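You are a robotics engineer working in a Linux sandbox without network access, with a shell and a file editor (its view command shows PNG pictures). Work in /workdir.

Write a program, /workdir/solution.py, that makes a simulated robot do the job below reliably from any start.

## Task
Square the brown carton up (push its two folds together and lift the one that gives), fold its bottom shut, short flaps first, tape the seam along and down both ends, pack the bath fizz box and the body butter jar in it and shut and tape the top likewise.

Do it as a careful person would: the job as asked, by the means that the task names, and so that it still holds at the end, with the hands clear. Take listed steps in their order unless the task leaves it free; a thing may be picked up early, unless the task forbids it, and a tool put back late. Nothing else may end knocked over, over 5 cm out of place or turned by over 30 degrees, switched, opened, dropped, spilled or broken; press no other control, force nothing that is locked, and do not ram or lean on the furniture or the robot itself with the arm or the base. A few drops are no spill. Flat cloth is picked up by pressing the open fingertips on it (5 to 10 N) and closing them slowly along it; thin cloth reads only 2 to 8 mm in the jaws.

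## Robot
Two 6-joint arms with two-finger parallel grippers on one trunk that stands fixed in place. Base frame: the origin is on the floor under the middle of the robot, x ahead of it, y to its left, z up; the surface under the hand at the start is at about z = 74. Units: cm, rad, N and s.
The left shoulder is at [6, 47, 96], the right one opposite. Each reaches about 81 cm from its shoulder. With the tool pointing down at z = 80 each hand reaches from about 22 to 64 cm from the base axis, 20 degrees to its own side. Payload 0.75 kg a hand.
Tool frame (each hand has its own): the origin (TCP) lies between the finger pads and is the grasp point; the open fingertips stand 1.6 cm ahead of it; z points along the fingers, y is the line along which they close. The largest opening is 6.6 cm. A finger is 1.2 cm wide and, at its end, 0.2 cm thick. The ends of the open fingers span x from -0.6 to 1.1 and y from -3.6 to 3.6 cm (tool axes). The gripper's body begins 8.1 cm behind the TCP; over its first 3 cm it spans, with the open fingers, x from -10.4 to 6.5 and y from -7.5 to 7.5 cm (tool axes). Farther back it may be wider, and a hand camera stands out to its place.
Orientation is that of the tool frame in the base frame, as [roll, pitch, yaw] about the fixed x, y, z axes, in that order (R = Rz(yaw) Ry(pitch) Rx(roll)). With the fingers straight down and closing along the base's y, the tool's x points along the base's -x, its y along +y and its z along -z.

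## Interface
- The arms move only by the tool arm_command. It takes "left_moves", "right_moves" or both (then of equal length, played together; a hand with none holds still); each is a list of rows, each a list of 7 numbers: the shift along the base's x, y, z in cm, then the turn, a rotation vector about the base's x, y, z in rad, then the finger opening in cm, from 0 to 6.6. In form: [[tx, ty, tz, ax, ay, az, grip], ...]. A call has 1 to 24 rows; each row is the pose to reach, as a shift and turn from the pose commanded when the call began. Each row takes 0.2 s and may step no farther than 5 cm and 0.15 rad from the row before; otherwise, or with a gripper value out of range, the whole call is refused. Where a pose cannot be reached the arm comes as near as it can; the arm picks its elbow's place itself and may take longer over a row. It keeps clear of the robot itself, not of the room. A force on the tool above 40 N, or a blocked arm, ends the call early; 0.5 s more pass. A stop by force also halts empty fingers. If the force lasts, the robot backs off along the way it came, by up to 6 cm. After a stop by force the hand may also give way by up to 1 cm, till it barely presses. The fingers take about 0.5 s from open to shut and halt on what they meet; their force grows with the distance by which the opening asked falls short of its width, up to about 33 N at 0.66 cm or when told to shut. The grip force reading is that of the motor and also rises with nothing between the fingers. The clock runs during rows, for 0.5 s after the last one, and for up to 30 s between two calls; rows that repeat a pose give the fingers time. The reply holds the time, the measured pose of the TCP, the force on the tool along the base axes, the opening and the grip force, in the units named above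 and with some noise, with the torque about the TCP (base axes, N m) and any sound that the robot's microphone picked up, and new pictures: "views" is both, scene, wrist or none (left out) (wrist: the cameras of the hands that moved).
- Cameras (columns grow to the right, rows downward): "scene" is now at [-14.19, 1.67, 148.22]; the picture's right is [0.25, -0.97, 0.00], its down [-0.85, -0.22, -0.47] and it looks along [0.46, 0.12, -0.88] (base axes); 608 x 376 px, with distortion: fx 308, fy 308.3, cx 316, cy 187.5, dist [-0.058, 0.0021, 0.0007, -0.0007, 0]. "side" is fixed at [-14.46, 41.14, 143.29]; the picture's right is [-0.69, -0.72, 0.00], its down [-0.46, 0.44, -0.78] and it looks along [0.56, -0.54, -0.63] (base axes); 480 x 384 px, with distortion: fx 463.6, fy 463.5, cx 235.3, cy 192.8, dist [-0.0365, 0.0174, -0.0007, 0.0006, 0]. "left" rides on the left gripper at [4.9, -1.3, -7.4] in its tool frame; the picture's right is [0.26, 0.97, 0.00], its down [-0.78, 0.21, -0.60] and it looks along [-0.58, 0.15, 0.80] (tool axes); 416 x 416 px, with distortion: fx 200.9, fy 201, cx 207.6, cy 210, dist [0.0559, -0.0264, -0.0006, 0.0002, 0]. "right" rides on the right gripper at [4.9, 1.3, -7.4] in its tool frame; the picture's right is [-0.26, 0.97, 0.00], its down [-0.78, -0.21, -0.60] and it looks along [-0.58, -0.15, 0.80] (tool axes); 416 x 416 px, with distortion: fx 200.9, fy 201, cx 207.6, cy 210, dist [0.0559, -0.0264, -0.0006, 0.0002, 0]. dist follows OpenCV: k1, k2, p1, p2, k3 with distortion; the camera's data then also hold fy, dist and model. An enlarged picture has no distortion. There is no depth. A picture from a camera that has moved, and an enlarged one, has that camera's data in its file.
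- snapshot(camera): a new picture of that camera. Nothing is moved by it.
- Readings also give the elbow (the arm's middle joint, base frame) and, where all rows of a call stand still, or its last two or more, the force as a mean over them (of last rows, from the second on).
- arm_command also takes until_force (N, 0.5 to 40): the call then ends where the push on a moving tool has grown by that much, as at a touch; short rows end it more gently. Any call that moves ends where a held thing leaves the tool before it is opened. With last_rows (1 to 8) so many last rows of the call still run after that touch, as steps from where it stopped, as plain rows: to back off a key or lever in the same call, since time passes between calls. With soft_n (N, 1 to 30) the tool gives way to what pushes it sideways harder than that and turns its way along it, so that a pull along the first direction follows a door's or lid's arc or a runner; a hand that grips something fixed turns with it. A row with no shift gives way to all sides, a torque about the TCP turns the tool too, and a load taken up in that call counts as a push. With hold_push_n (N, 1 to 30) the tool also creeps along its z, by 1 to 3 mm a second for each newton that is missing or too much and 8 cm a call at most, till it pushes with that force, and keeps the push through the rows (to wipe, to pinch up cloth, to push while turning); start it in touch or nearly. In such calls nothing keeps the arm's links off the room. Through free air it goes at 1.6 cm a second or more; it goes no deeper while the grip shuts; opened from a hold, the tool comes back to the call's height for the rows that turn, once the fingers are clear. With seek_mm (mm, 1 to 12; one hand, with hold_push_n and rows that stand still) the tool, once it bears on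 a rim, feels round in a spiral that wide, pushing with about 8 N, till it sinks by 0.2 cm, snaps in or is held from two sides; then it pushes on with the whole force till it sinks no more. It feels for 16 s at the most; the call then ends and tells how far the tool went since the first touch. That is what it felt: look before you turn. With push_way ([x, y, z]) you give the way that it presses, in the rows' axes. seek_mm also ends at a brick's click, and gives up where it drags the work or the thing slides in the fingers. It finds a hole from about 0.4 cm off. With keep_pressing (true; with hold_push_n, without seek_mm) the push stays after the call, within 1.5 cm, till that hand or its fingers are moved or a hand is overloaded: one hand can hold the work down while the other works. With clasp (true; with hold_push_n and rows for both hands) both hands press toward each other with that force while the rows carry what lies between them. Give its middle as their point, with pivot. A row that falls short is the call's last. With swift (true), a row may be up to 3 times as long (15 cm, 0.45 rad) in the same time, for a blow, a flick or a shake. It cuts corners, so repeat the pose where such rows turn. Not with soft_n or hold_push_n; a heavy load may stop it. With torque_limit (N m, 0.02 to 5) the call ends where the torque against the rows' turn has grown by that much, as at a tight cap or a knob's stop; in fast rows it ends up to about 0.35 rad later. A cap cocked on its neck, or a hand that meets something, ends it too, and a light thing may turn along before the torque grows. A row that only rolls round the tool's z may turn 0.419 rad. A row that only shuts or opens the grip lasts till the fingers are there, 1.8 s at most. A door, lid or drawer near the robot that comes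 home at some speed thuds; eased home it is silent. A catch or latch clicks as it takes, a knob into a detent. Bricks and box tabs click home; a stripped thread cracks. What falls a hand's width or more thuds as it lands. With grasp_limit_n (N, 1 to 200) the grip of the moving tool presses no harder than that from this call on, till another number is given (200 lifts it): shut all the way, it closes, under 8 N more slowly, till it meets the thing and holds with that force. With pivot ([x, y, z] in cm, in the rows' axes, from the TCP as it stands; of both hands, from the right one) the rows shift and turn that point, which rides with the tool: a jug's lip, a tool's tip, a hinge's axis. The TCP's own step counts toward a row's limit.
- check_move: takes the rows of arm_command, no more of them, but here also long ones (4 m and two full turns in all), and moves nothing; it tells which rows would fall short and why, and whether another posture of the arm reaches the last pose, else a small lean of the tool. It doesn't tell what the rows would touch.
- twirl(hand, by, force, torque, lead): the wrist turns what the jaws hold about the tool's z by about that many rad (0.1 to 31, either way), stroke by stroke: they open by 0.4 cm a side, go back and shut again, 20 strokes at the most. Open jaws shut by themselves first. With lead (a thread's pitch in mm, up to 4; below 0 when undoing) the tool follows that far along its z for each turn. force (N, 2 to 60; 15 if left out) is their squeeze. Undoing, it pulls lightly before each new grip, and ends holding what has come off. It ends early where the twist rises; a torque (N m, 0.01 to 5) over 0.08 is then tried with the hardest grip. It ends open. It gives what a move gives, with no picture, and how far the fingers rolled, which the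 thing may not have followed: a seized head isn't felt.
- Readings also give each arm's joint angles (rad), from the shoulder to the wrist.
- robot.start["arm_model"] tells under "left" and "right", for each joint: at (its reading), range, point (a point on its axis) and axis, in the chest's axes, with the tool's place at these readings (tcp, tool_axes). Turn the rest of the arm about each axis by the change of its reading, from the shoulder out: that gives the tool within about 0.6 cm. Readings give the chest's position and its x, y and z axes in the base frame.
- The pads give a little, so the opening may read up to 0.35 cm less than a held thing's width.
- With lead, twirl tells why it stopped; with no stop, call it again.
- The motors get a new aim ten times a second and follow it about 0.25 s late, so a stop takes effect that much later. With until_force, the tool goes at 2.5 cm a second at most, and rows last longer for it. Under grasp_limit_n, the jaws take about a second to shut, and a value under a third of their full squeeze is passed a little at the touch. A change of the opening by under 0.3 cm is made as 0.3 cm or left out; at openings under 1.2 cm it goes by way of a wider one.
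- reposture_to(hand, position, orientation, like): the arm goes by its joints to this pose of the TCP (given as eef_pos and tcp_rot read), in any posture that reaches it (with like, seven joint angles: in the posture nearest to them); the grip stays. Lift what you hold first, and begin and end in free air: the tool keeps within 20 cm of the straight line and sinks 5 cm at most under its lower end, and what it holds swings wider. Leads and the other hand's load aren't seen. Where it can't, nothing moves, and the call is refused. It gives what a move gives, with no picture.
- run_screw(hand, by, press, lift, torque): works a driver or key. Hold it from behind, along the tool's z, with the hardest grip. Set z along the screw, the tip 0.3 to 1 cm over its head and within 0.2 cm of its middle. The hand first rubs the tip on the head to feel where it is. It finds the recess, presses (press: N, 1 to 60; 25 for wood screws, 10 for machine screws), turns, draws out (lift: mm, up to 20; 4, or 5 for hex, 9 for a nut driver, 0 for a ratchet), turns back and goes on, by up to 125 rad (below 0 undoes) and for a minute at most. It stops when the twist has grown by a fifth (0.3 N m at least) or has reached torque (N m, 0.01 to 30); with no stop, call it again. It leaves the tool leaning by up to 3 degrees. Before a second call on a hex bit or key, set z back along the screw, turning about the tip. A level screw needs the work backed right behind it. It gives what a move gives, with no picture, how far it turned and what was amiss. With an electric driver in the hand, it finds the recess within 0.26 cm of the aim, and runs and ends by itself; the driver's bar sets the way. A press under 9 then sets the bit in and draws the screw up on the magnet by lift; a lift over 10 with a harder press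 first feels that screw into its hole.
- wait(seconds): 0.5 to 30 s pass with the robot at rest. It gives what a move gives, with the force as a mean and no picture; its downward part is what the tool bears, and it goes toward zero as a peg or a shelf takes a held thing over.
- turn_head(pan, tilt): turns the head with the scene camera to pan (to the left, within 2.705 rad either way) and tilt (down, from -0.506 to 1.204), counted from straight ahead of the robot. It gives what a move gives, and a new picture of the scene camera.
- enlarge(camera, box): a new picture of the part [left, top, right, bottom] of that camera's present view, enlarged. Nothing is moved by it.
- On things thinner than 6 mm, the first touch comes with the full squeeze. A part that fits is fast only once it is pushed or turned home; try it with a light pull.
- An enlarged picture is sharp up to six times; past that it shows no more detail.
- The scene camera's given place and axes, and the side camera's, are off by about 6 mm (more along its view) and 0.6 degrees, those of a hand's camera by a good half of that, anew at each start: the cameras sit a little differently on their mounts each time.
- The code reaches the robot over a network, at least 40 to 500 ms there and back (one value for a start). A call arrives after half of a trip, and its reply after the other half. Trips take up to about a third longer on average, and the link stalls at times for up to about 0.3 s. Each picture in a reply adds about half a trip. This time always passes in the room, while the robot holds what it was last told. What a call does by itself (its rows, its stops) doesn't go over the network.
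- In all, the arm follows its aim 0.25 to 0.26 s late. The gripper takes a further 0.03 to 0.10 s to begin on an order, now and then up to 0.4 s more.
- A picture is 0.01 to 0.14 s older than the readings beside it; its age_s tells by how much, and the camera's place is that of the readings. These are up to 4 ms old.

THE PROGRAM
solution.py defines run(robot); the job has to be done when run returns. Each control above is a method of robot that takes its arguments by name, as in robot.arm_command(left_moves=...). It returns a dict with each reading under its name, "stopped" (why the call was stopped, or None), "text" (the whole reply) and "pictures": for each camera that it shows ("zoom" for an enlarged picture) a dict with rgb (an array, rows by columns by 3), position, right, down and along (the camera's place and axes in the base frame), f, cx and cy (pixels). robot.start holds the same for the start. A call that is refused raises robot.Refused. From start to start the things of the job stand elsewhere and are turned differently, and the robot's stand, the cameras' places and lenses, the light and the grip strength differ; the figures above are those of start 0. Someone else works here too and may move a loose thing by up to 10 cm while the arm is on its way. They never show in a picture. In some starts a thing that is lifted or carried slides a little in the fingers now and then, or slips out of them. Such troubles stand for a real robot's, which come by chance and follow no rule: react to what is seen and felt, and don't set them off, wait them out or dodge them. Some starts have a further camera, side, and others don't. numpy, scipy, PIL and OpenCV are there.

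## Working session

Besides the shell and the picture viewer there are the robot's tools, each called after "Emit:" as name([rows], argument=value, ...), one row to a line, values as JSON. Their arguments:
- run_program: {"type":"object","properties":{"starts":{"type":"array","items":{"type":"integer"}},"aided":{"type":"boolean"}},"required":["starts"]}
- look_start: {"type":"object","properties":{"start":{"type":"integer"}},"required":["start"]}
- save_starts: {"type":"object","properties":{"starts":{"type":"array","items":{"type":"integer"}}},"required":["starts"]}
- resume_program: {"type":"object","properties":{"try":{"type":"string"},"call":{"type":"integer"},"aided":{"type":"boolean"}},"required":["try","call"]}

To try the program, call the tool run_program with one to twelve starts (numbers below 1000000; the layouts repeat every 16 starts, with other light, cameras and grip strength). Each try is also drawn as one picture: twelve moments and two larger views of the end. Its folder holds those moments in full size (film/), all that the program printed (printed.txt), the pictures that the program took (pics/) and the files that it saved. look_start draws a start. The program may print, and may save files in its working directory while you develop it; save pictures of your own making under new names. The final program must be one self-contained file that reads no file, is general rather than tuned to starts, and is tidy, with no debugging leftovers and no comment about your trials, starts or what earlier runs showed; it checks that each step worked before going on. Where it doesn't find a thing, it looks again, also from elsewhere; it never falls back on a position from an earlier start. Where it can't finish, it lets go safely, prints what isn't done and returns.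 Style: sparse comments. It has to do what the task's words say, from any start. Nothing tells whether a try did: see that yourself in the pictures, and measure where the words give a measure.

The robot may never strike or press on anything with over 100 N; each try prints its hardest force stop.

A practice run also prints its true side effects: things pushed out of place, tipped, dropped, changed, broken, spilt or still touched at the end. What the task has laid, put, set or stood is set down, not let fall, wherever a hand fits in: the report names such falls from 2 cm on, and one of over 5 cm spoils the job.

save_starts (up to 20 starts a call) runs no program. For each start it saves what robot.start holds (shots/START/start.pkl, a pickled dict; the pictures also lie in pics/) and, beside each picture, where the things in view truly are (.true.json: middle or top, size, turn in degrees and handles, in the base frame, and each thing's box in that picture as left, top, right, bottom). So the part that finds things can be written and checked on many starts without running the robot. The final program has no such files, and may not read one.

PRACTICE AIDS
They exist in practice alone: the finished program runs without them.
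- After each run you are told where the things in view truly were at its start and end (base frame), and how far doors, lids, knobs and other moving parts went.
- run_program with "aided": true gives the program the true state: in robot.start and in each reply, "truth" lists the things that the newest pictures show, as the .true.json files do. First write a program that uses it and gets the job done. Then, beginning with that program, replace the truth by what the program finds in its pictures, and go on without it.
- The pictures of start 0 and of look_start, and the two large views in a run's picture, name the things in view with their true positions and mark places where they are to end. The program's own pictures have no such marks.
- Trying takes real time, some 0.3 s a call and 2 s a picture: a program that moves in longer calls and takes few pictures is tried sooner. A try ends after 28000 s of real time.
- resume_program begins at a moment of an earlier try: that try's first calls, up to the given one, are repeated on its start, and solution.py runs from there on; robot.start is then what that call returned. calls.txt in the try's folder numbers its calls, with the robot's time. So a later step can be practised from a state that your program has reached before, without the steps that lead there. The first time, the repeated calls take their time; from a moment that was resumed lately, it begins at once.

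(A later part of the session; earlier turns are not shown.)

```bash
cd /workdir && cat dev/job.py
```

```text
PARK = {('left', 1): (vec(28, 20, 107), DOWN, 6.6),
        ('right', 1): (vec(28, -29, 107), turn(X, 15) @ DOWN, 6.6),
        ('right', -1): (vec(28, -29, 107), frame(turn(X, 20) @ -Z, x=X), 6.6)}
ASIDE = (vec(30, -50, 106), *PARK['right', -1][1:])
SWING, LYING_AT = vec(39, -44, 109), vec(34.5, -7, TABLE)
FAST = dict(speed=20, spin=0.65)
PLACE = {c.roll: c for c in (Carton(vec(32.5, -6, TABLE), -14, BOTTOM_UP), Carton(vec(37, -5, TABLE), -18, TOP_UP))}


def tip_at(p, R, grip=None):
    return p - TIP * R[:, 2], R, grip


def raised(pose, by):
    return pose[0] + by * Z, *pose[1:]


def inward(h, yaw, tilt):
    """A hand that leans away from the middle, with its small camera outside."""
    return turn(Z, yaw) @ frame(turn(X, -SIDE[h] * tilt) @ -Z, x=SIDE[h] * Y)


def leaning(way, tilt):
    return frame(way * np.sin(np.radians(tilt)) - Z * np.cos(np.radians(tilt)), x=-way)


def on_long_flap(c, h, angle, tilt, r=5.6, off=0.4, u=0.0):
    side = SIDE[h]
    inside, up = swept(angle, r, off)
    return tip_at(c.at(u, side * (7.7 - inside), 0.4 + up), frame(turn(c.U, -side * tilt) @ -Z, x=-side * c.V), 0)


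def about_long_flap(c, h, r, opening):
    angle = c.flaps[HANDS.index(h)]
    inside, up = swept(angle, r, 0)
    R = frame(turn(c.U, SIDE[h] * angle) @ -Z, x=-c.U)
    return tip_at(c.at(0, SIDE[h] * (7.7 - inside), 0.4 + up), R, opening)


def astride(c, angle, tilt, opening, r=5.7, ahead=0.0):
    """The right fingers about the right flap; the outer one is `ahead` of its face."""
    inside, up = swept(angle, r, 0.18 - ahead)
    R = frame(turn(c.U, tilt) @ -Z, x=-c.U)
    return tip_at(c.at(7.3, inside - 7.7, 0.4 + up) + R[:, 1] * opening / 2, R, opening)


def on_end(c, h, u, v, up, opening=6.6, lean=26):
    """Fingers spread along the carton, with the one nearer to the robot at u, v, up."""
    side = SIDE[h]
    M = turn(c.U, -13 if h == 'left' else 24) @ turn(c.V, -side * lean)
    return tip_at(c.at(u, v, up) + M @ c.U * opening / 2, frame(M @ -Z, x=M @ c.V * -side), opening)


def on_far_flap(c, angle):
    """In the end the second finger stands behind the far wall, where it keeps the carton from sliding."""
    inside, up = swept(angle, np.interp(angle, (30, 60, 100), (5.9, 5.1, 4.6)), 0.3)
    inside += np.interp(angle, (0, 15, 45, 75), (0, 0.8, 0.8, 0))
    return on_end(c, 'right', 10.68 - inside, -0.5, up, np.interp(angle, (15, 45, 90, 100), (1, 6.6, 6.6, 5.6)),
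                  np.interp(angle, (0, 60), (12, 25)))


def on_near_flap(c, angle):
    inside, up = swept(angle, 5.9, 0.3)
    return on_end(c, 'left', inside - 10.68, np.interp(angle, (40, 90), (-0.3, 2.3)), up)


def on_last_flap(c, angle, r=None):
    """The open left hand ends with a fingertip on each long flap."""
    inside, up = swept(angle, r or np.interp(angle, (-50, 30, 90), (6.2, 5.6, 4.3)), 0.3)
    M = turn(c.U, -np.interp(angle, (-60, 0, 75), (32, 20, 0))) @ turn(c.V, -np.interp(angle, (0, 80), (0, 30)))
    return tip_at(c.at(-6.5, 7.7 - inside, 0.4 + up) - 3.3 * M @ c.V, frame(M @ -Z, x=M @ -c.U), 6.6)


def seen(what, found):
    if found is None:
        raise Trouble(f'the {what} is not to be seen')
    return found


def check_unmoved(before, now):
    if np.linalg.norm(now.mid - before.mid) > 1.5 or abs(wrap(now.yaw - before.yaw)) > 6:
        raise Trouble('the carton has been moved')


def stands(c, goal, distance, yaw, skew):
    return (c.roll == goal.roll and np.linalg.norm(c.mid - goal.mid) < distance
            and abs(c.yaw - goal.yaw) < yaw and abs(c.skew) < skew)


class Job:
    """Each step starts from a new look, so that it can be tried again."""

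    def __init__(self, robot):
        self.rig = Rig(robot)
        self.eyes = Eyes(self.rig)
        self.flat = self.carton = self.span = None
        self.gun = self.gun_place = self.held = self.picked_at = None
        self.goods = {}
        self.pinned = False

    def both(self, *steps, **options):
        rig = self.rig
        rig.move({h: [step[h] for step in steps] for h in steps[0]}, **options)
        stopped = rig.read['stopped']
        for h in HANDS:
            if rig.arm[h].load and rig.read[h + '_gripper_force'] < 4:
                self.pause(1.5)
            if rig.arm[h].load and rig.opening(h) < 1:
                rig.arm[h].load = None
                raise Dropped(f'the {h} hand has lost what it held')
        if stopped:
            raise Stopped(stopped)

    def path(self, h, *poses, **options):
        self.both(*[{h: pose} for pose in poses], **options)

    def fly(self, poses):
        """Through free air; an arm that ends far off has lost its commanded pose."""
        for _ in range(2):
            self.both(poses, free=True, **FAST)
            lost = [h for h in poses if np.linalg.norm(self.rig.lag(h)) > 1.2]
            if not lost:
                return
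            for h in lost:
                self.rig.repose(h)

    def pause(self, seconds):
        self.rig.take(self.rig.robot.wait(seconds=seconds))

    def park(self, *hands):
        self.fly({h: PARK[h, np.sign(self.rig.arm[h].q[4])] for h in hands or HANDS})

    def retreat(self, *hands):
        """Draws empty hands back along their fingers and parks them; a hand that holds something only rises."""
        rig = self.rig
        for h in hands:
            loaded = rig.arm[h].load
            back = rig.pos(h) - (0 if loaded else 4) * rig.rot(h)[:, 2]
            grip = 0 if loaded else max(rig.opening(h) + 1, 3)
            with suppress(Trouble):
                rig.move({h: [(rig.pos(h), None, grip), (back, None, None)]}, speed=5, grasp_limit_n=12 if loaded and h == 'left' else 200)
                rig.go(h, vec(*back[:2], max(back[2], 112 if loaded and h == 'right' else 103)), speed=10)
        for h in hands:
            if not rig.arm[h].load:
                rig.repose(h)
                rig.swing({h: PARK[h, 1]}, 1, **FAST)
        self.pinned &= 'left' not in hands

    def persist(self, step, hands):
        for tries_left in (3, 2, 1, 0):
            try:
                return step()
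            except Trouble:
                if not tries_left:
                    raise
                self.retreat(*hands)

    def pinch(self, across):
        """How far the two hands are held apart against their aims."""
        return (self.rig.lag('left') - self.rig.lag('right')) @ across

    def squeeze(self, hands, across, first, last, force):
        """Brings the hands together step by step; the gap at which they press, or None."""
        for gap in np.arange(first, last, -0.2):
            self.both(hands(gap), speed=2)
            pinch = self.pinch(across)
            if pinch > force / 10 or pinch > 0.3 and (self.rig.force('left') - self.rig.force('right')) @ across > 2 * force:
                return gap

    def touch_down(self, hands):
        """The heights, as they are read, at which the fingertips meet the table."""
        rig, height, floor = self.rig, dict.fromkeys(HANDS, 1.5), {}
        while len(floor) < 2:
            before = {h: rig.tip(h)[2] for h in HANDS if h not in floor}
            for h in before:
                height[h] -= 0.2
            self.both(hands(height), speed=2)
            for h, z in before.items():
                pressing = rig.lag(h)[2] > 0.2 or rig.force(h)[2] > 12
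                if pressing and z - rig.tip(h)[2] < 0.07 or rig.force(h)[2] > 18 or height[h] < -1.5:
                    floor[h] = rig.tip(h)[2] - TABLE
        return floor

    def look(self, flaps=None, loose=OPEN):
        guess = replace(self.carton, flaps=flaps or self.carton.flaps)
        self.carton = seen('carton', self.eyes.carton(guess, loose))
        return self.carton

    def look_flat(self):
        self.flat = seen('flat carton', self.eyes.flat(self.flat))
        return self.flat

    def look_for(self, name):
        good = self.eyes.good(name, self.goods.get(name))
        if good is None:
            self.fly({'left': (vec(26, 40, 110), DOWN, 6.6)})
            good = self.eyes.good(name)
            self.park('left')
        self.goods[name] = seen(name, good)
        return good

    def survey(self):
        for h in HANDS:
            self.rig.repose(h)
        self.rig.swing({'right': ASIDE}, -1, **FAST)
        self.park('left')
        self.eyes.calibrate()
        box, jar = self.look_for('box'), self.look_for('jar')
        p, R = self.gun = self.gun_place = seen('tape gun', self.eyes.gun())
        goods = min(jar.top[1] - 2.9, box.top[1] - np.abs(heading(box.yaw))[:2] @ (2.4, 6.3))
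        self.span = (p + R @ vec(12.9, 2.6, 0))[1] + 5.4, goods

    def drag(self, flat, goal, angle):
        """Slides and turns the flat carton under two fingertips."""
        across = heading(90 - angle / 2)
        reach = 1 / np.max(np.abs(turn(Z, -flat.yaw) @ across)[:2] / (13, 8.5))

        def hands(k, z):
            mid, arm = flat.mid + (goal - flat.mid) * k, turn(Z, angle * k) @ across * reach
            return {h: tip_at(mid + s * arm + z * Z, inward(h, 0, 22), 0) for h, s in SIDE.items()}

        self.fly(hands(0, 12))
        self.both(hands(0, 2.5))
        check_unmoved(flat, self.look_flat())
        self.flat = Flat(goal, flat.yaw + angle)
        press = dict(hold_push_n=4, push_way=[0, 0, -1])
        self.both(*[hands(0, 2.5)] * 10, **press)
        self.both(*[hands(k, 2.5) for k in np.linspace(0, 1, 7)[1:]], speed=7, **press)
        self.both(hands(1, 6), speed=6)
        for h in HANDS:
            self.rig.repose(h)
        self.both(hands(1, 14), speed=20)
        self.park()

    def arrange(self):
        """Brings the flat carton between the hands, with a fold toward each."""
        right, left = self.span
        low, high = right + 22.5, left - 30
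        goal = vec(34, min(max(low, -10), high) if low < high else (low + high) / 2, TABLE)
        middle = vec(38.5, (left + right) / 2, TABLE)
        for _ in range(6):
            flat = self.look_flat()
            angle = wrap(-90 - flat.yaw)
            if abs(angle) < 7 and np.all(np.abs(flat.mid - goal)[:2] < (3, 1.5)):
                return flat
            if abs(angle) > 35 and np.linalg.norm(flat.mid - middle) > 3:
                self.drag(flat, middle, 0)
            else:
                self.drag(flat, goal if abs(angle) < 110 else middle, np.clip(angle, -100, 100))
        raise Trouble('the flat carton does not slide into place')

    def lift_fold(self, flat, rise):
        """Pushes the folds together, level with their creases, and lifts the right one. True if it gave."""
        rig, yaw = self.rig, flat.yaw + 90
        V = heading(yaw + 90)

        def folds(y, height, up=0.0):
            return {h: tip_at(flat.mid + SIDE[h] * y * V + (height[h] + up * (h == 'right')) * Z, inward(h, yaw, 22), 0)
                    for h in HANDS}

        def apart():
            return np.linalg.norm(rig.tip('left') - rig.tip('right'))

        high, low = dict.fromkeys(HANDS, 12), dict.fromkeys(HANDS, 1.75)
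        self.fly(folds(20.2, high))
        self.both(folds(20.2, {h: 4 for h in HANDS}))
        check_unmoved(flat, self.look_flat())
        self.both(folds(20.2, low))
        rig.settle(*HANDS)
        floor = self.touch_down(lambda height: folds(20.2, height))
        self.both(folds(19.9, {h: z + 0.4 for h, z in floor.items()}, 0.3), folds(19.2, floor, rise), speed=2)
        pushed = y = self.squeeze(lambda y: folds(y, floor, rise), V, 18.6, 16.3, 20)
        if pushed:
            flat_span, pinch = apart(), self.pinch(V)
            for up, share in ((1.5, 1), (3, 1), (4.3, 0.9), (5.4, 0.8), (6.4, 0.7), (7.2, 0.6)):
                y -= np.clip((pinch * share - self.pinch(V)) / 2, 0, 0.5) + up / 50
                self.both(folds(y, floor, rise + up), speed=2.5)
            if 0.55 < flat_span - apart() < 2.8:
                return True
            self.both(folds(pushed + 0.4, floor, rise + 0.5), speed=3)
        self.both(folds(20, low), folds(20, high), speed=8)
        self.park()
        return False

    def bend_square(self, flat):
        """Carries the two folds on till the carton is past square, and lays it on a short wall."""
        rig, yaw = self.rig, flat.yaw + 90
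        U, V = heading(yaw), heading(yaw + 90)

        def folds(corner, rise, k=1.0, under=1.0, inside=0.1):
            slopes = rise, corner - rise
            tilts = np.interp(rise, (10, 65), (22, 40)), np.interp(rise, (25, 65, 76), (22, 38, 50))
            foot = (flat.mid - 3 * V) * (1 - k) + (LYING_AT + 7.5 * V) * k
            poses = {}
            for (h, side), wall, slope, tilt in zip(SIDE.items(), (21, 15), slopes, tilts):
                fold = foot + turn(U, side * slope) @ V * side * wall + side * V * (corner / 400 - inside)
                R = inward(h, yaw, tilt)
                below = turn(U, -side * min(tilt, 90 - slope)) @ -Z * under
                poses[h] = tip_at(fold + below + 0.6 * R[:, 0], R, 0)
            return poses

        off = {h: rig.pos(h) - pose[0] for h, pose in folds(29, 0, 0, 0, 0).items()}

        def carry(*state):
            self.both({h: (p + off[h], R, 0) for h, (p, R, _) in folds(*state).items()}, speed=5)
            for h in HANDS:
                if rig.force(h)[2] > 15:
                    off[h] += 0.7 * rig.lag(h)[2] * Z

        for corner in (37, 46, 56, 68, 80, 92, 104, 114, 122, 127, 130, 133, 136, 139, 142):
            carry(corner, np.interp(corner, (29, 60, 135), (0, 20, 67)), np.interp(corner, (45, 114), (0, 1)),
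                  np.interp(corner, (29, 56, 92, 122), (0, 0.5, 0.8, 1.6)), np.interp(corner, (35, 60), (0.4, 0.1)))
            if corner > 120 and self.pinch(V) > 0.6:
                break
        self.pause(20)
        for corner, rise in ((124, 69), (114, 72), (106, 76), (100, 80), (95, 84)):
            carry(corner, rise, 1, np.interp(corner, (95, 114), (0.8, 1.6)))
        left, right = (rig.arm[h].p for h in HANDS)
        self.both({'left': (left + V, None, None), 'right': (right - 4 * V, None, None)}, speed=3)
        self.both({'left': (left + 9 * V + 8 * Z, None, None), 'right': (right - 9 * V + 22 * Z, None, None)}, speed=20)
        self.park()

    def square_up(self):
        for rise in (0.4, 0.25, 0.55, 0.4, 0.1, 0.3):
            self.carton = self.carton and self.eyes.carton(self.carton)
            if self.carton:
                return
            flat = self.arrange()
            if self.lift_fold(flat, rise):
                self.carton = Carton(LYING_AT, flat.yaw + 90, LYING, 5)
                self.bend_square(flat)
        raise Trouble('the carton does not open')

    def roll_over(self, first, goal, grasp, thumb, lean, force):
        """Clasps the long walls and turns the carton to the goal; a shut hand serves as a pivot."""
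        rig, start = self.rig, self.carton
        angle, soft = goal.roll - first, first == LYING
        outline = np.array([(u, 0, z) for u in (-11.9 if soft else -4.5, 11.9) for z in (-10.85, 10.85)])
        wide = 8 * np.tan(np.radians(min(abs(start.skew), 35))) * (start.roll == LYING)
< truncated lines 342-525 >
... 88, 90, 90), (15, 4, 0, 0))
        if c.flaps[0] < 45:
            raise Trouble('the left flap is not down')
        self.path('left', on_last_flap(c, 90), raised(on_last_flap(c, 90), -1), speed=3)
        self.pinned = True
        self.bear_down()
        self.rig.shift('right', -0.4 * Z)
        if not stands(self.look(), PLACE[c.roll], 1.8, 6, 90):
            self.slide(*HANDS)
            c = self.look()
        self.path('right', astride(c, 90, 35, 2.5, 5, -3), astride(c, 90, 35, 2.5, 0, -12), speed=10)
        self.park('right')

    def slide(self, *hands):
        """Brings the shut carton to its place under the hands that press on it."""
        c, goal, arm = self.carton, PLACE[self.carton.roll], self.rig.arm
        spin = turn(Z, goal.yaw - c.yaw)
        self.both({h: (goal.mid + spin @ (arm[h].p - c.mid), spin @ arm[h].R, None) for h in hands}, speed=2.5, spin=0.15)
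        self.carton = replace(goal, flaps=c.flaps)

    def bear_down(self):
        missing = 1.3 - self.rig.lag('left')[2]
        if missing > 0.3:
            self.path('left', raised((self.rig.arm['left'].p, None, None), -missing), speed=3)

    def pin(self):
        """Sees to it that the left hand keeps both long flaps down."""
        c = self.pinned and self.look(loose=(6, 6, 0, 0))
        if not c or min(c.flaps[:2]) < 65 or abs((self.rig.tip('left') - c.mid) @ c.V) > 1.5:
            self.retreat('left')
            c = self.look(loose=(15, 15, 0, 0))
            self.fly({'left': raised(on_last_flap(c, 90), 9)})
            self.rig.settle('left')
            self.path('left', raised(on_last_flap(c, 90), -1), speed=4)
            self.pinned = True
        self.bear_down()
        return self.look(SHUT)

    def make_room(self):
        """Pins the shut carton, and slides it back if it has strayed or is too near to the robot."""
        for tried in range(4):
            c = self.pin()
            goal = PLACE[c.roll]
            if c.mid[0] > goal.mid[0] - 1.4 and (stands(c, goal, 3, 12, 90) or tried > 1):
                return c
            self.slide('left')
            self.pinned = abs(self.look().yaw - goal.yaw) < 8
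        raise Trouble('the carton is too near to the robot')

    def gauge(self, edge_on=False):
        """Measures how the gun sits in the right hand; seen edge on, it only shows how far it is to one side."""
        origin, G = seen('gun in the hand', self.eyes.held_gun(self.rig.pos('right'), self.rig.rot('right')))
        if edge_on:
            old, side = self.held[0] + self.held[1] @ ROLLER, self.held[1][:, 2]
            origin, G = self.held[0] + side * (side @ (origin + G @ ROLLER - old)), self.held[1]
        self.held = origin, G

    def on_handle(self, gun, pitch, up=0.0, grip=0.0):
        """The right hand on the gun's handle, which is raised while the head rests on the table."""
        origin, G = gun
        head, q = vec(24, 0, -2.9), self.rig.arm['right'].ik(origin + G @ GRIP, G @ frame(-Z, x=X), 1, 0.3)
        roll = 0 if q is None else np.sign(q[5]) * np.interp(abs(q[5]), (2.6, 3), (0, 10))
        p = origin + G @ (head + turn(Y, pitch) @ (GRIP - head))
        return p + up * Z, G @ frame(turn(X, roll * np.interp(pitch, (0, 15), (1, 0.4))) @ -Z, x=X), grip

    def swing_gun(self, roll):
        """Turns the hanging gun round, clear of everything, till the last joint is near this angle."""
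        arm = self.rig.arm['right']
        q = arm.ik(SWING, DOWN)
        self.path('right', *[(*arm.fk(np.r_[q[:5], k]), 0) for k in np.linspace(arm.q[5], roll, 4)[1:]],
                  free=True, **FAST)

    def look_for_gun(self):
        """A gun that someone has moved has its place there from then on."""
        gun = seen('tape gun', self.eyes.gun(self.gun))
        if self.gun and np.linalg.norm(gun[0] - self.gun[0]) > 3:
            self.gun_place = gun
        self.gun = gun
        return gun

    def take_gun(self):
        """A light grip lets the gun tip till its handle bears on the hand; then it sits firmly."""
        rig, arm = self.rig, self.rig.arm['right']
        self.fly({'right': ASIDE})
        gun = self.look_for_gun()
        p, R, _ = above = self.on_handle(gun, 0, 16, 5.5)
        q = arm.ik(p, R, 1, 0.3)
        if q is None:
            raise Trouble('the tape gun is out of reach')
        self.fly({'right': (*arm.fk((arm.q + q) / 2), 5.5)})
        self.fly({'right': above})
        self.path('right', self.on_handle(gun, 0, 6, 5.5))
        rig.settle('right')
        if not self.eyes.gun_stays(gun):
            raise Trouble('the tape gun has been moved')
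        self.gun = None
        self.path('right', self.on_handle(gun, 0, 0, 5.5), speed=6)
        self.path('right', self.on_handle(gun, 0), grasp_limit_n=14)
        self.pause(1)
        if rig.opening('right') < 1.5:
            raise Trouble('the handle is not in the hand')
        self.held = -TIPPED @ HELD_AT, TIPPED
        self.path('right', *[self.on_handle(gun, pitch) for pitch in range(10, 51, 10)], speed=6)
        arm.load = 3.5, self.held[0] + TIPPED @ vec(10, 1.5, 0)
        self.path('right', self.on_handle(gun, 50, 3), speed=4)
        self.path('right', self.on_handle(gun, 50, 4), grasp_limit_n=200, speed=2)
        p, R, _ = self.on_handle(gun, 50, 10)
        self.path('right', (p, R, 0), (SWING, R, 0))

    def lay_gun_down(self):
        rig, (origin, G) = self.rig, self.gun_place
        gun = origin + G @ X * (GRIP + self.held[1].T @ self.held[0])[0] * -0.8, G
        above = self.on_handle(gun, 50, 12)
        self.swing_gun(rig.arm['right'].ik(*above[:2], 1, 0.3)[5])
        self.fly({'right': above})
        self.path('right', self.on_handle(gun, 50, 5), speed=8)
        rig.settle('right')
        self.path('right', self.on_handle(gun, 50), speed=4)
        rig.arm['right'].load = None
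        self.path('right', *[self.on_handle(gun, pitch) for pitch in range(40, -1, -10)], speed=6)
        self.path('right', self.on_handle(gun, 0, -0.5), *[self.on_handle(gun, 0, -0.5, 5.5)] * 2)
        self.path('right', self.on_handle(gun, 0, 16, 5.5))
        self.fly({'right': ASIDE})

    def put_gun_back(self):
        if not self.rig.arm['right'].load:
            self.take_gun()
        self.lay_gun_down()
        origin, G = self.gun = seen('tape gun', self.eyes.gun(self.gun_place))
        off = origin - self.gun_place[0] + (G - self.gun_place[1]) @ vec(9, 0, 0)
        if np.linalg.norm(off) > 4 or G[:, 0] @ self.gun_place[1][:, 0] < 0.93:
            raise Trouble('the tape gun is not back in its place')

    def tape(self):
        """Runs the gun up the far end, along the seam and down the near end."""
        rig = self.rig
        if not rig.arm['right'].load:
            self.take_gun()
        self.swing_gun(-1.5)
        c = self.make_room()

        def roller(u, up, lean, v=0.0):
            R = turn(Z, c.yaw) @ turn(Y, 90 - lean) @ turn(X, 90) @ self.held[1].T
            return c.at(u, v, up) - R @ (self.held[0] + self.held[1] @ ROLLER), R, 0

        def run(*points, speed=3):
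            self.path('right', *[roller(*point) for point in points], speed=speed)

        def place(*point):
            rig.settle('right')
            self.gauge(edge_on=point[0] > 0)
            run(point)
            rig.settle('right')

        def on_wall(side, u, heights, lean):
            """The torque at the wrist tells how hard the roller presses."""
            for up in heights:
                pressed.append(u)
                if rig.lag('right')[2] < 1.2:
                    run((side * u, up, lean, 0.6 * side))
                missing = 0.95 + side * vec(*rig.read['right_ft_torque']) @ c.V
                if missing > 0 and (side < 0 or up > heights[0]):
                    u -= min(2.5 * missing, 0.8)
                    run((side * u, up, lean, 0.6 * side))
                yield listen()

        def on_top(up, *points):
            for u, lean in points:
                run((u, up, lean), speed=4)
                up += np.clip(rig.lag('right')[2] - 1.8, -0.8, 0.8)
                if rig.lag('right') @ c.U > 2 or vec(*rig.read['right_ft_torque']) @ c.V < -1.3:
                    raise Trouble('the roller has caught')
            return up

        def steady(u, up):
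            return tip_at(c.at(u, 5.3, up), turn(c.U, -40) @ frame(turn(c.V, 5) @ -Z, x=-c.U), 0)

        def listen():
            heard, rig.heard = rig.heard, ''
            return heard

        clear, pressed = 95 - c.at(0, 0, 0)[2], []
        self.fly({'right': roller(12, clear, 3, -24)})
        self.gauge()
        run((14.5, 3, 3, -12), (14.5, -4.8, 3), speed=10)
        place(14, -5, 3, 0.3)
        listen()
        sounds = [*on_wall(1, 8.7, (-5, -2.8, 0.2), 0)]
        u = pressed[-1] + 0.2
        run((u + 2.2, 0.9, 2), (u + 2.7, 3.8, 6), (u, 3.4, 3))
        up = on_top(0, (u, 2), (6, 1), (2, 0))
        sounds.append(listen())
        self.pinned = False
        rig.shift('left', 3 * Z, speed=6)
        self.path('left', tip_at(c.at(-6, 3, 4), frame(turn(c.V, -10) @ -Z, x=-c.U), 0), steady(-5, 4), steady(1, 3))
        self.path('left', steady(1, -1.2), speed=4)
        self.bear_down()
        up = on_top(up, (-4, 2), (-10, 6))
        run((-11.3, up + 0.3, 10), (-12.8, 1, 15), (-14, 1.5, 30))
        sounds.append(listen())
        run((-14, 0.2, 60), speed=5)
        for first in (-0.5, -1.6):
            place(-13.3, first, 60, -0.4)
            run((-9.3, first, 60, -0.6))
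            if rig.lag('right')[2] < 0.75:
                break
            run((-14, first, 60))
        sounds += on_wall(-1, 9.3, np.linspace(first, -2.9, 3), 60)
        run((-13.5, -2.5, 57), (-15, 4, 45), speed=6)
        self.path('left', steady(1, 3), raised(steady(1, 3), 6))
        self.park('left')
        run((-10, max(4, clear - 5), 25, -4), (4, clear, 0, -20), speed=14)
        self.gauge()
        c = self.look(loose=(6, 6, 0, 0))
        unbroken = 'rip' in sounds[0] + sounds[1] and 'snap' not in ''.join(sounds[2:6])
        if not unbroken or min(c.flaps[:2]) < 70 or not self.eyes.taped(c):
            raise Trouble('the strip of tape is not whole')
        self.carton = replace(c, flaps=SHUT)

    def pick(self, name, good, tilt, off, force):
        """Takes a thing by its top with the left hand, which leans back by `tilt`."""
        rig, arm = self.rig, self.rig.arm['left']
        away = unit((good.top - arm.shoulder) * (1, 1, 0))
        way = turn(Z, 60) @ away if name == 'jar' else heading(good.yaw) * np.sign(heading(good.yaw) @ away)
        behind = 2.5 * way * (name == 'jar')
        p = good.top - 0.6 * Z + off * way
        self.fly({'left': (vec(*p[:2], 97), leaning(way, tilt), 6.6)})
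        self.path('left', (p + 4 * Z - behind, None, None))
        rig.settle('left')
        error = seen(name, self.eyes.close_up(name, good)).top - good.top
        p += error - way * (error @ way) * (name == 'box') - error[2] / 2 * Z
        self.path('left', (p + 3.5 * Z - behind, None, None), speed=4)
        rig.settle('left')
        self.path('left', (p - behind, None, None), (p, None, None), speed=4)
        self.path('left', (None, None, 0), grasp_limit_n=force)
        self.pause(0.5)
        if rig.opening('left') < 4:
            raise Trouble(f'the {name} is not in the hand')
        arm.load, self.picked_at = (1.5, np.zeros(3)), (p, arm.R, 0)
        self.path('left', (vec(*p[:2], 97), None, None), speed=10)

    def release(self):
        self.rig.arm['left'].load = None
        self.path('left', (None, None, min(6.6, self.rig.opening('left') + 1)), grasp_limit_n=200)

    def pack(self, name, tilt, off, force, u, v, slide):
        rig, c = self.rig, self.carton

        def inside(du, dv, up):
            return c.at(u + off + du, v + dv, up - 8.3 + self.goods[name].height), leaning(c.U, tilt), None

        def in_place(good):
            """The box has to leave room for the jar."""
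            return good and (name == 'jar' or (good.top - c.mid) @ (c.U + 0.4 * c.V) < -2.3)

        if not rig.arm['left'].load:
            room = min(self.goods['box'].top[1], self.goods['jar'].top[1] - 2.5) - 16.5
            self.shove(replace(PLACE[TOP_UP], mid=PLACE[TOP_UP].mid + np.clip(room, -3.7, 0) * (X + Y)))
            c = self.carton
            good = self.eyes.packed(name, c)
            if in_place(good):
                return
            self.pick(name, good or self.look_for(name), tilt, off, force)
        self.path('left', inside(0, 4 - v, 18))
        rig.settle('left')
        c = self.look()
        self.path('left', inside(0, 0, 6), speed=8)
        self.path('left', inside(slide, 0, 5.7), inside(slide, 0, 0), speed=4)
        self.release()
        self.path('left', inside(slide / 2, 0, 6), speed=6)
        self.path('left', inside(-1, 4 - v, 16))
        self.park('left')
        c = self.look()
        if not in_place(self.eyes.packed(name, c)):
            raise Trouble(f'the {name} is not in its place in the carton')

    def pack_box(self):
        self.pack('box', 12, 0.8, 20, -2.4, -2.2, -0.8)

    def pack_jar(self):
        self.pack('jar', 30, 0, 13, 6.2, 2.2, 1.4)

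    def let_go(self):
        """Sets down what the hands still hold, and clears them away."""
        self.retreat(*HANDS)
        if self.rig.arm['right'].load:
            self.lay_gun_down()
        if self.rig.arm['left'].load:
            self.path('left', raised(self.picked_at, 18))
            self.path('left', self.picked_at, speed=5)
            self.release()
            self.retreat('left')

    def steps(self):
        """What is to be done: the goal, a step toward it, and the hands that back off if it goes wrong."""
        def shut(end):
            return [(f'fold the {end} shut', self.fold_three_flaps, HANDS),
                    (f'fold the {end} shut', self.fold_left_flap, ['left']),
                    (f'tape the {end}', self.tape, ['right']),
                    ('put the tape gun back', self.put_gun_back, ['right'])]

        return [('find the things', self.survey, HANDS),
                ('square the carton up', self.square_up, HANDS),
                ('stand it bottom up', self.stand_up, HANDS),
                *shut('bottom'),
                ('turn it over', self.turn_over, HANDS),
                ('pack the bath fizz box', self.pack_box, HANDS),
                ('pack the body butter jar', self.pack_jar, HANDS),
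                *shut('top')]


def run(robot):
    job = Job(robot)
    steps = job.steps()
    for i, (_, step, hands) in enumerate(steps):
        try:
            job.persist(step, hands)
        except (Trouble, robot.Refused) as trouble:
            print(f'Stopped: {trouble}. Not done:', ', '.join(dict.fromkeys(goal for goal, *_ in steps[i:])))
            with suppress(Trouble, robot.Refused):
                job.let_go()
            return
    print('The carton is packed and taped.')
```

```bash
cd /workdir && sed -n 340,528p dev/job.py
```

```text
        outline = np.array([(u, 0, z) for u in (-11.9 if soft else -4.5, 11.9) for z in (-10.85, 10.85)])
        wide = 8 * np.tan(np.radians(min(abs(start.skew), 35))) * (start.roll == LYING)

        def hands(share, lift, gap, end=goal):
            k = np.interp(share, (0, 1), ((start.roll - first) / angle, 1))
            A = turn(Z, start.yaw + (end.yaw - start.yaw) * share)
            Q = A @ turn(Y, first + angle * k)
            mid = start.mid + (end.mid - start.mid) * share + (lift - (outline @ Q[2]).min()) * Z + Q @ grasp
            if not soft:  # the flaps have to swing past the robot's plate
                mid += vec(39 - mid[0], 0, 2) * np.interp(k, (0, 0.5, 0.7, 1), (0, 0.7, 0.7, 0)) * min(4 * share, 1)
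            poses = {}
            for h in HANDS:
                pivot = h == 'left' and not soft
                x = -Z if pivot else A @ turn(Y, thumb + angle * k) @ Z
                out, t = SIDE[h] * A @ Y, np.radians(np.interp(k, (0, 0.1, 0.85, 1), lean[h]))
                wall = out * (7.87 + gap + 0.6 * abs(np.sin(t))) - SIDE[h] * np.radians(end.skew) * 7.5 * A @ X
                poses[h] = tip_at(mid + wall, frame(x * np.sin(t) - out * np.cos(t), x=x), 0 if pivot else 6.6)
            return poses

        rig.swing(hands(0, 14, 7), -1, **FAST)
        check_unmoved(start, self.look())
        self.both(hands(0, 0, 3.5 + wide / 2))
        rig.settle(*HANDS)
        self.both(hands(0, 0, 1.2), speed=4)
        gap = self.squeeze(lambda gap: hands(0, 0, gap), start.V, 0.4, -3, force)
        if gap is None:
            raise Trouble('the carton is not between the hands')
        pinch = self.pinch(start.V)
        self.both(hands(0, 3, gap), speed=4)
        for ks in np.linspace(0, 1, angle // 10 + 1)[1:].reshape(-1, 3):
            gap -= np.clip((pinch - self.pinch(start.V)) / 2, 0, 0.2) * soft
            lifts = np.interp(ks, (0.3, 0.5, 0.8, 1), (3, 3, 3, 1.3) if soft else (3, 7, 4, 3.1))
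            self.both(*[hands(k, lift, gap) for k, lift in zip(ks, lifts)], speed=6, spin=0.35)
        self.carton = end = goal
        for lift in np.arange(lifts[-1] - 0.6, -2.5 if soft else 0, -0.4):
            self.both(hands(1, lift, gap), speed=3)
            if max(rig.lag(h)[2] for h in HANDS) > 0.05:
                break
        for _ in range(3 * soft):
            c = self.eyes.carton(self.carton)
            if c is None or stands(c, goal, 0.8, 3, 1.8) or not stands(c, goal, 5, 14, 22):
                break
            new = Carton(end.mid + np.clip(goal.mid - c.mid, -3, 3), end.yaw + np.clip(goal.yaw - c.yaw, -6, 6),
                         goal.roll, end.skew - c.skew)
            self.both(hands(1, lift + 0.6, gap, end), hands(1, lift + 0.6, gap, new), hands(1, lift, gap, new), speed=2.5)
            end = new
        self.both(hands(1, lift, 3, end), speed=3)
        self.both(hands(1, 16, 7, end), speed=20)
        rig.swing({h: PARK[h, 1] for h in HANDS}, 1, **FAST)

    def stand_up(self):
        def stance():
            c = self.carton
            self.carton = c and self.eyes.stance(replace(c, roll=LYING), replace(c, roll=BOTTOM_UP))
            return self.carton

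        goal = PLACE[BOTTOM_UP]
        if not stance():
            self.square_up()
        self.roll_over(LYING, goal, vec(-2, 0, 4.3), 90, {'left': (0, 0, 0, 0), 'right': (0, 0, 0, 0)}, 15)
        if not stands(seen('carton', stance()), goal, 3, 8, 5):
            raise Trouble('the carton does not stand square in its place')

    def turn_over(self):
        def stance():
            """Its outline is the same either way up; the tape tells which."""
            guesses = [replace(self.carton, roll=roll, flaps=SHUT) for roll in (BOTTOM_UP, ON_END)]
            c = seen('carton', self.eyes.stance(*guesses))
            self.carton = c if c.roll == ON_END or self.eyes.taped(c) else replace(c, roll=TOP_UP, flaps=OPEN)
            return self.carton

        goal = Carton(vec(35.5, -6, TABLE), -18, TOP_UP)
        if stance().roll == BOTTOM_UP and self.carton.mid[0] < 30.5:
            self.make_room()
            self.retreat('left')
        if self.carton.roll != TOP_UP:
            self.roll_over(BOTTOM_UP, goal, vec(1, 0, 0), 17, {'left': (30, 25, 25, 48), 'right': (-12, -9, 15, 20)}, 20)
            if stance().roll != TOP_UP:
                raise Trouble('the carton does not stand top up')

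    def splay(self):
        """Bends the long flaps outward; where one is out already, that hand holds the wall."""
        c = self.look(loose=(10, 25, 20, 20))
        out = {h: flap < -35 for h, flap in zip(HANDS, c.flaps)}

        def hands(angle, up=0.0):
            return {h: raised(on_long_flap(c, h, 0, 22, -1.8, -0.6) if out[h] else on_long_flap(c, h, angle, 22, off=-0.6), up)
                    for h in HANDS}

        if all(out.values()):
            return
        first = np.clip(max(c.flaps[:2]) + 20, 20, 65 if any(out.values()) else 35)
        self.fly(hands(first, 8))
        check_unmoved(c, self.look())
        self.both(hands(first))
        self.rig.settle(*HANDS)
        self.both(*map(hands, np.linspace(first, -105, 10)[1:]), speed=7)
        self.both(hands(-80), hands(-50, 1), hands(-50, 9), speed=12)
        self.park()
        if max(self.look((-50, -50, *c.flaps[2:]), (15, 15, 0, 0)).flaps[:2]) > -35:
            raise Trouble('a long flap does not stay out')

    def shove(self, goal):
        """Takes the open carton by its long flaps and slides it to the goal."""
        def hands(k, r, opening):
            moved = replace(c, mid=c.mid + (goal.mid - c.mid) * k, yaw=c.yaw + (goal.yaw - c.yaw) * k)
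            return {h: about_long_flap(moved, h, r, opening) for h in HANDS}

        self.splay()
        c = self.carton
        if stands(c, goal, 1.3, 5, 90):
            return
        self.fly({h: raised(pose, 4) for h, pose in hands(0, 11, 5).items()})
        check_unmoved(c, self.look())
        self.both(hands(0, 9.5, 5))
        self.rig.settle(*HANDS)
        self.both(hands(0, 3.5, 5), speed=8)
        self.both(hands(0, 3.5, 0), grasp_limit_n=8)
        self.pause(1)
        self.both(*[hands(k, 3.5, 0) for k in (0.25, 0.5, 0.75, 1)], speed=4, spin=0.25)
        self.carton = replace(goal, flaps=c.flaps)
        self.both(*[hands(1, 3.5, 5)] * 3, hands(1, 11, 5), grasp_limit_n=200)
        self.park()
        if not stands(self.look(loose=(6, 6, 4, 4)), goal, 2.5, 8, 90):
            raise Trouble('the carton does not slide into place')

    def fold_short_flaps(self):
        """Ends with a left finger on each of them."""
        rig, c = self.rig, self.carton
        self.fly({'left': on_end(c, 'left', -13, 3, 13), 'right': on_end(c, 'right', 12.7, -4, 11, 1, 12)})
        check_unmoved(c, self.look())
        self.both({'left': on_end(c, 'left', -13, -0.5, 0.3), 'right': on_end(c, 'right', 12.7, -0.5, 5.9, 1, 12)})
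        rig.settle(*HANDS)
        self.path('left', on_end(c, 'left', -11, -0.5, 0), speed=4)
        self.path('right', *[on_far_flap(c, a) for a in (0, 15, 30, 45, 60, 75, 90, 100)], speed=5)
        self.path('left', on_end(c, 'left', -11.8, -0.5, 1), on_end(c, 'left', -11.8, -0.3, 5.9), speed=8)
        self.path('left', *[on_near_flap(c, a) for a in range(0, 91, 15)], speed=5)
        c = self.look((*c.flaps[:2], 85, 90))
        self.path('left', on_end(c, 'left', -3.6, 2.3, -0.9), on_end(c, 'left', -2.4, 2.3, -2), speed=4)
        c = self.look()
        self.path('left', on_end(c, 'left', -1.3, 2.3, -3.1), speed=4)
        self.path('right', on_end(c, 'right', 7, -1, 3, 5.6), on_end(c, 'right', 9, -8, 10, 5.6), speed=8)
        self.fly({'right': raised(astride(c, -50, 40, 4.5, 12, -2), 3)})
        if min(self.look((*c.flaps[:2], 90, 103), (4, 6, 20, 20)).flaps[2:]) < 45:
            raise Trouble('a short flap is not down')

    def fold_right_flap(self):
        """The right hand takes it by its far end, and stays on it."""
        rig, c = self.rig, self.carton
        start = c.flaps[1]
        self.fly({'right': raised(astride(c, start, -start, 4.5, 12, -2), 2)})
        self.path('right', astride(c, start, -start, 4.5, 10, -2))
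        rig.settle('right')
        self.path('right', astride(c, start, -start, 4.5, ahead=-2), speed=6)
        self.path('right', astride(c, start, -start, 0, ahead=0.18), grasp_limit_n=4)
        self.pause(1)
        self.path('left', on_end(c, 'left', -0.8, 3.8, -3.7), speed=3)
        rig.settle('left')
        self.path('right', *[astride(c, a, np.interp(a, (-90, -10, 42), (90, 10, -8)), 0, ahead=0.18)
                             for a in np.linspace(start, 42, 9)], speed=6)
        c = self.look((c.flaps[0], 33, 90, 100))
        self.both({'left': on_end(c, 'left', -0.8, 3.8, -3.7), 'right': astride(c, 48, -2, 0, 5.5, 0.18)}, speed=3)
        self.path('right', astride(c, 52, 6, 4.5, 5.3), grasp_limit_n=200, speed=3)
        self.path('right', *[astride(c, a, tilt, 4.5, r) for a, tilt, r in
                             ((58, 15, 5.2), (65, 24, 5.1), (78, 35, 5), (90, 35, 5))], speed=5)
        before, c = c, self.look((c.flaps[0], 75, 90, 90), (4, 20, 0, 0))
        if rig.lag('right')[2] > 2 or not stands(c, before, 3, 12, 90):
            raise Trouble('the right flap jams')
        self.path('right', astride(c, 90, 35, 2.5, 5, 0.8), speed=3)
        if self.look(loose=(4, 15, 0, 0)).flaps[1] < 60:
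            raise Trouble('the right flap is not down')

    def fold_three_flaps(self):
        self.shove(PLACE[self.carton.roll])
        self.fold_short_flaps()
        self.fold_right_flap()
        c = self.carton
        self.path('left', on_end(c, 'left', -0.8, 3.6, -2, 4), on_end(c, 'left', -1.5, 3.6, 1, 4),
                  on_end(c, 'left', -3, 5, 9), speed=8)

    def fold_left_flap(self):
        self.fly({'left': raised(on_last_flap(self.carton, -62, r=10), 6)})
        c = self.look(loose=(10, 4, 0, 0))
        self.path('left', on_last_flap(c, -75, r=9.5))
        self.path('left', *[on_last_flap(c, a) for a in range(-75, 91, 15)], speed=6)
        c = self.look((85, 88, 90, 90), (15, 4, 0, 0))
        if c.flaps[0] < 45:
            raise Trouble('the left flap is not down')
        self.path('left', on_last_flap(c, 90), raised(on_last_flap(c, 90), -1), speed=3)
```

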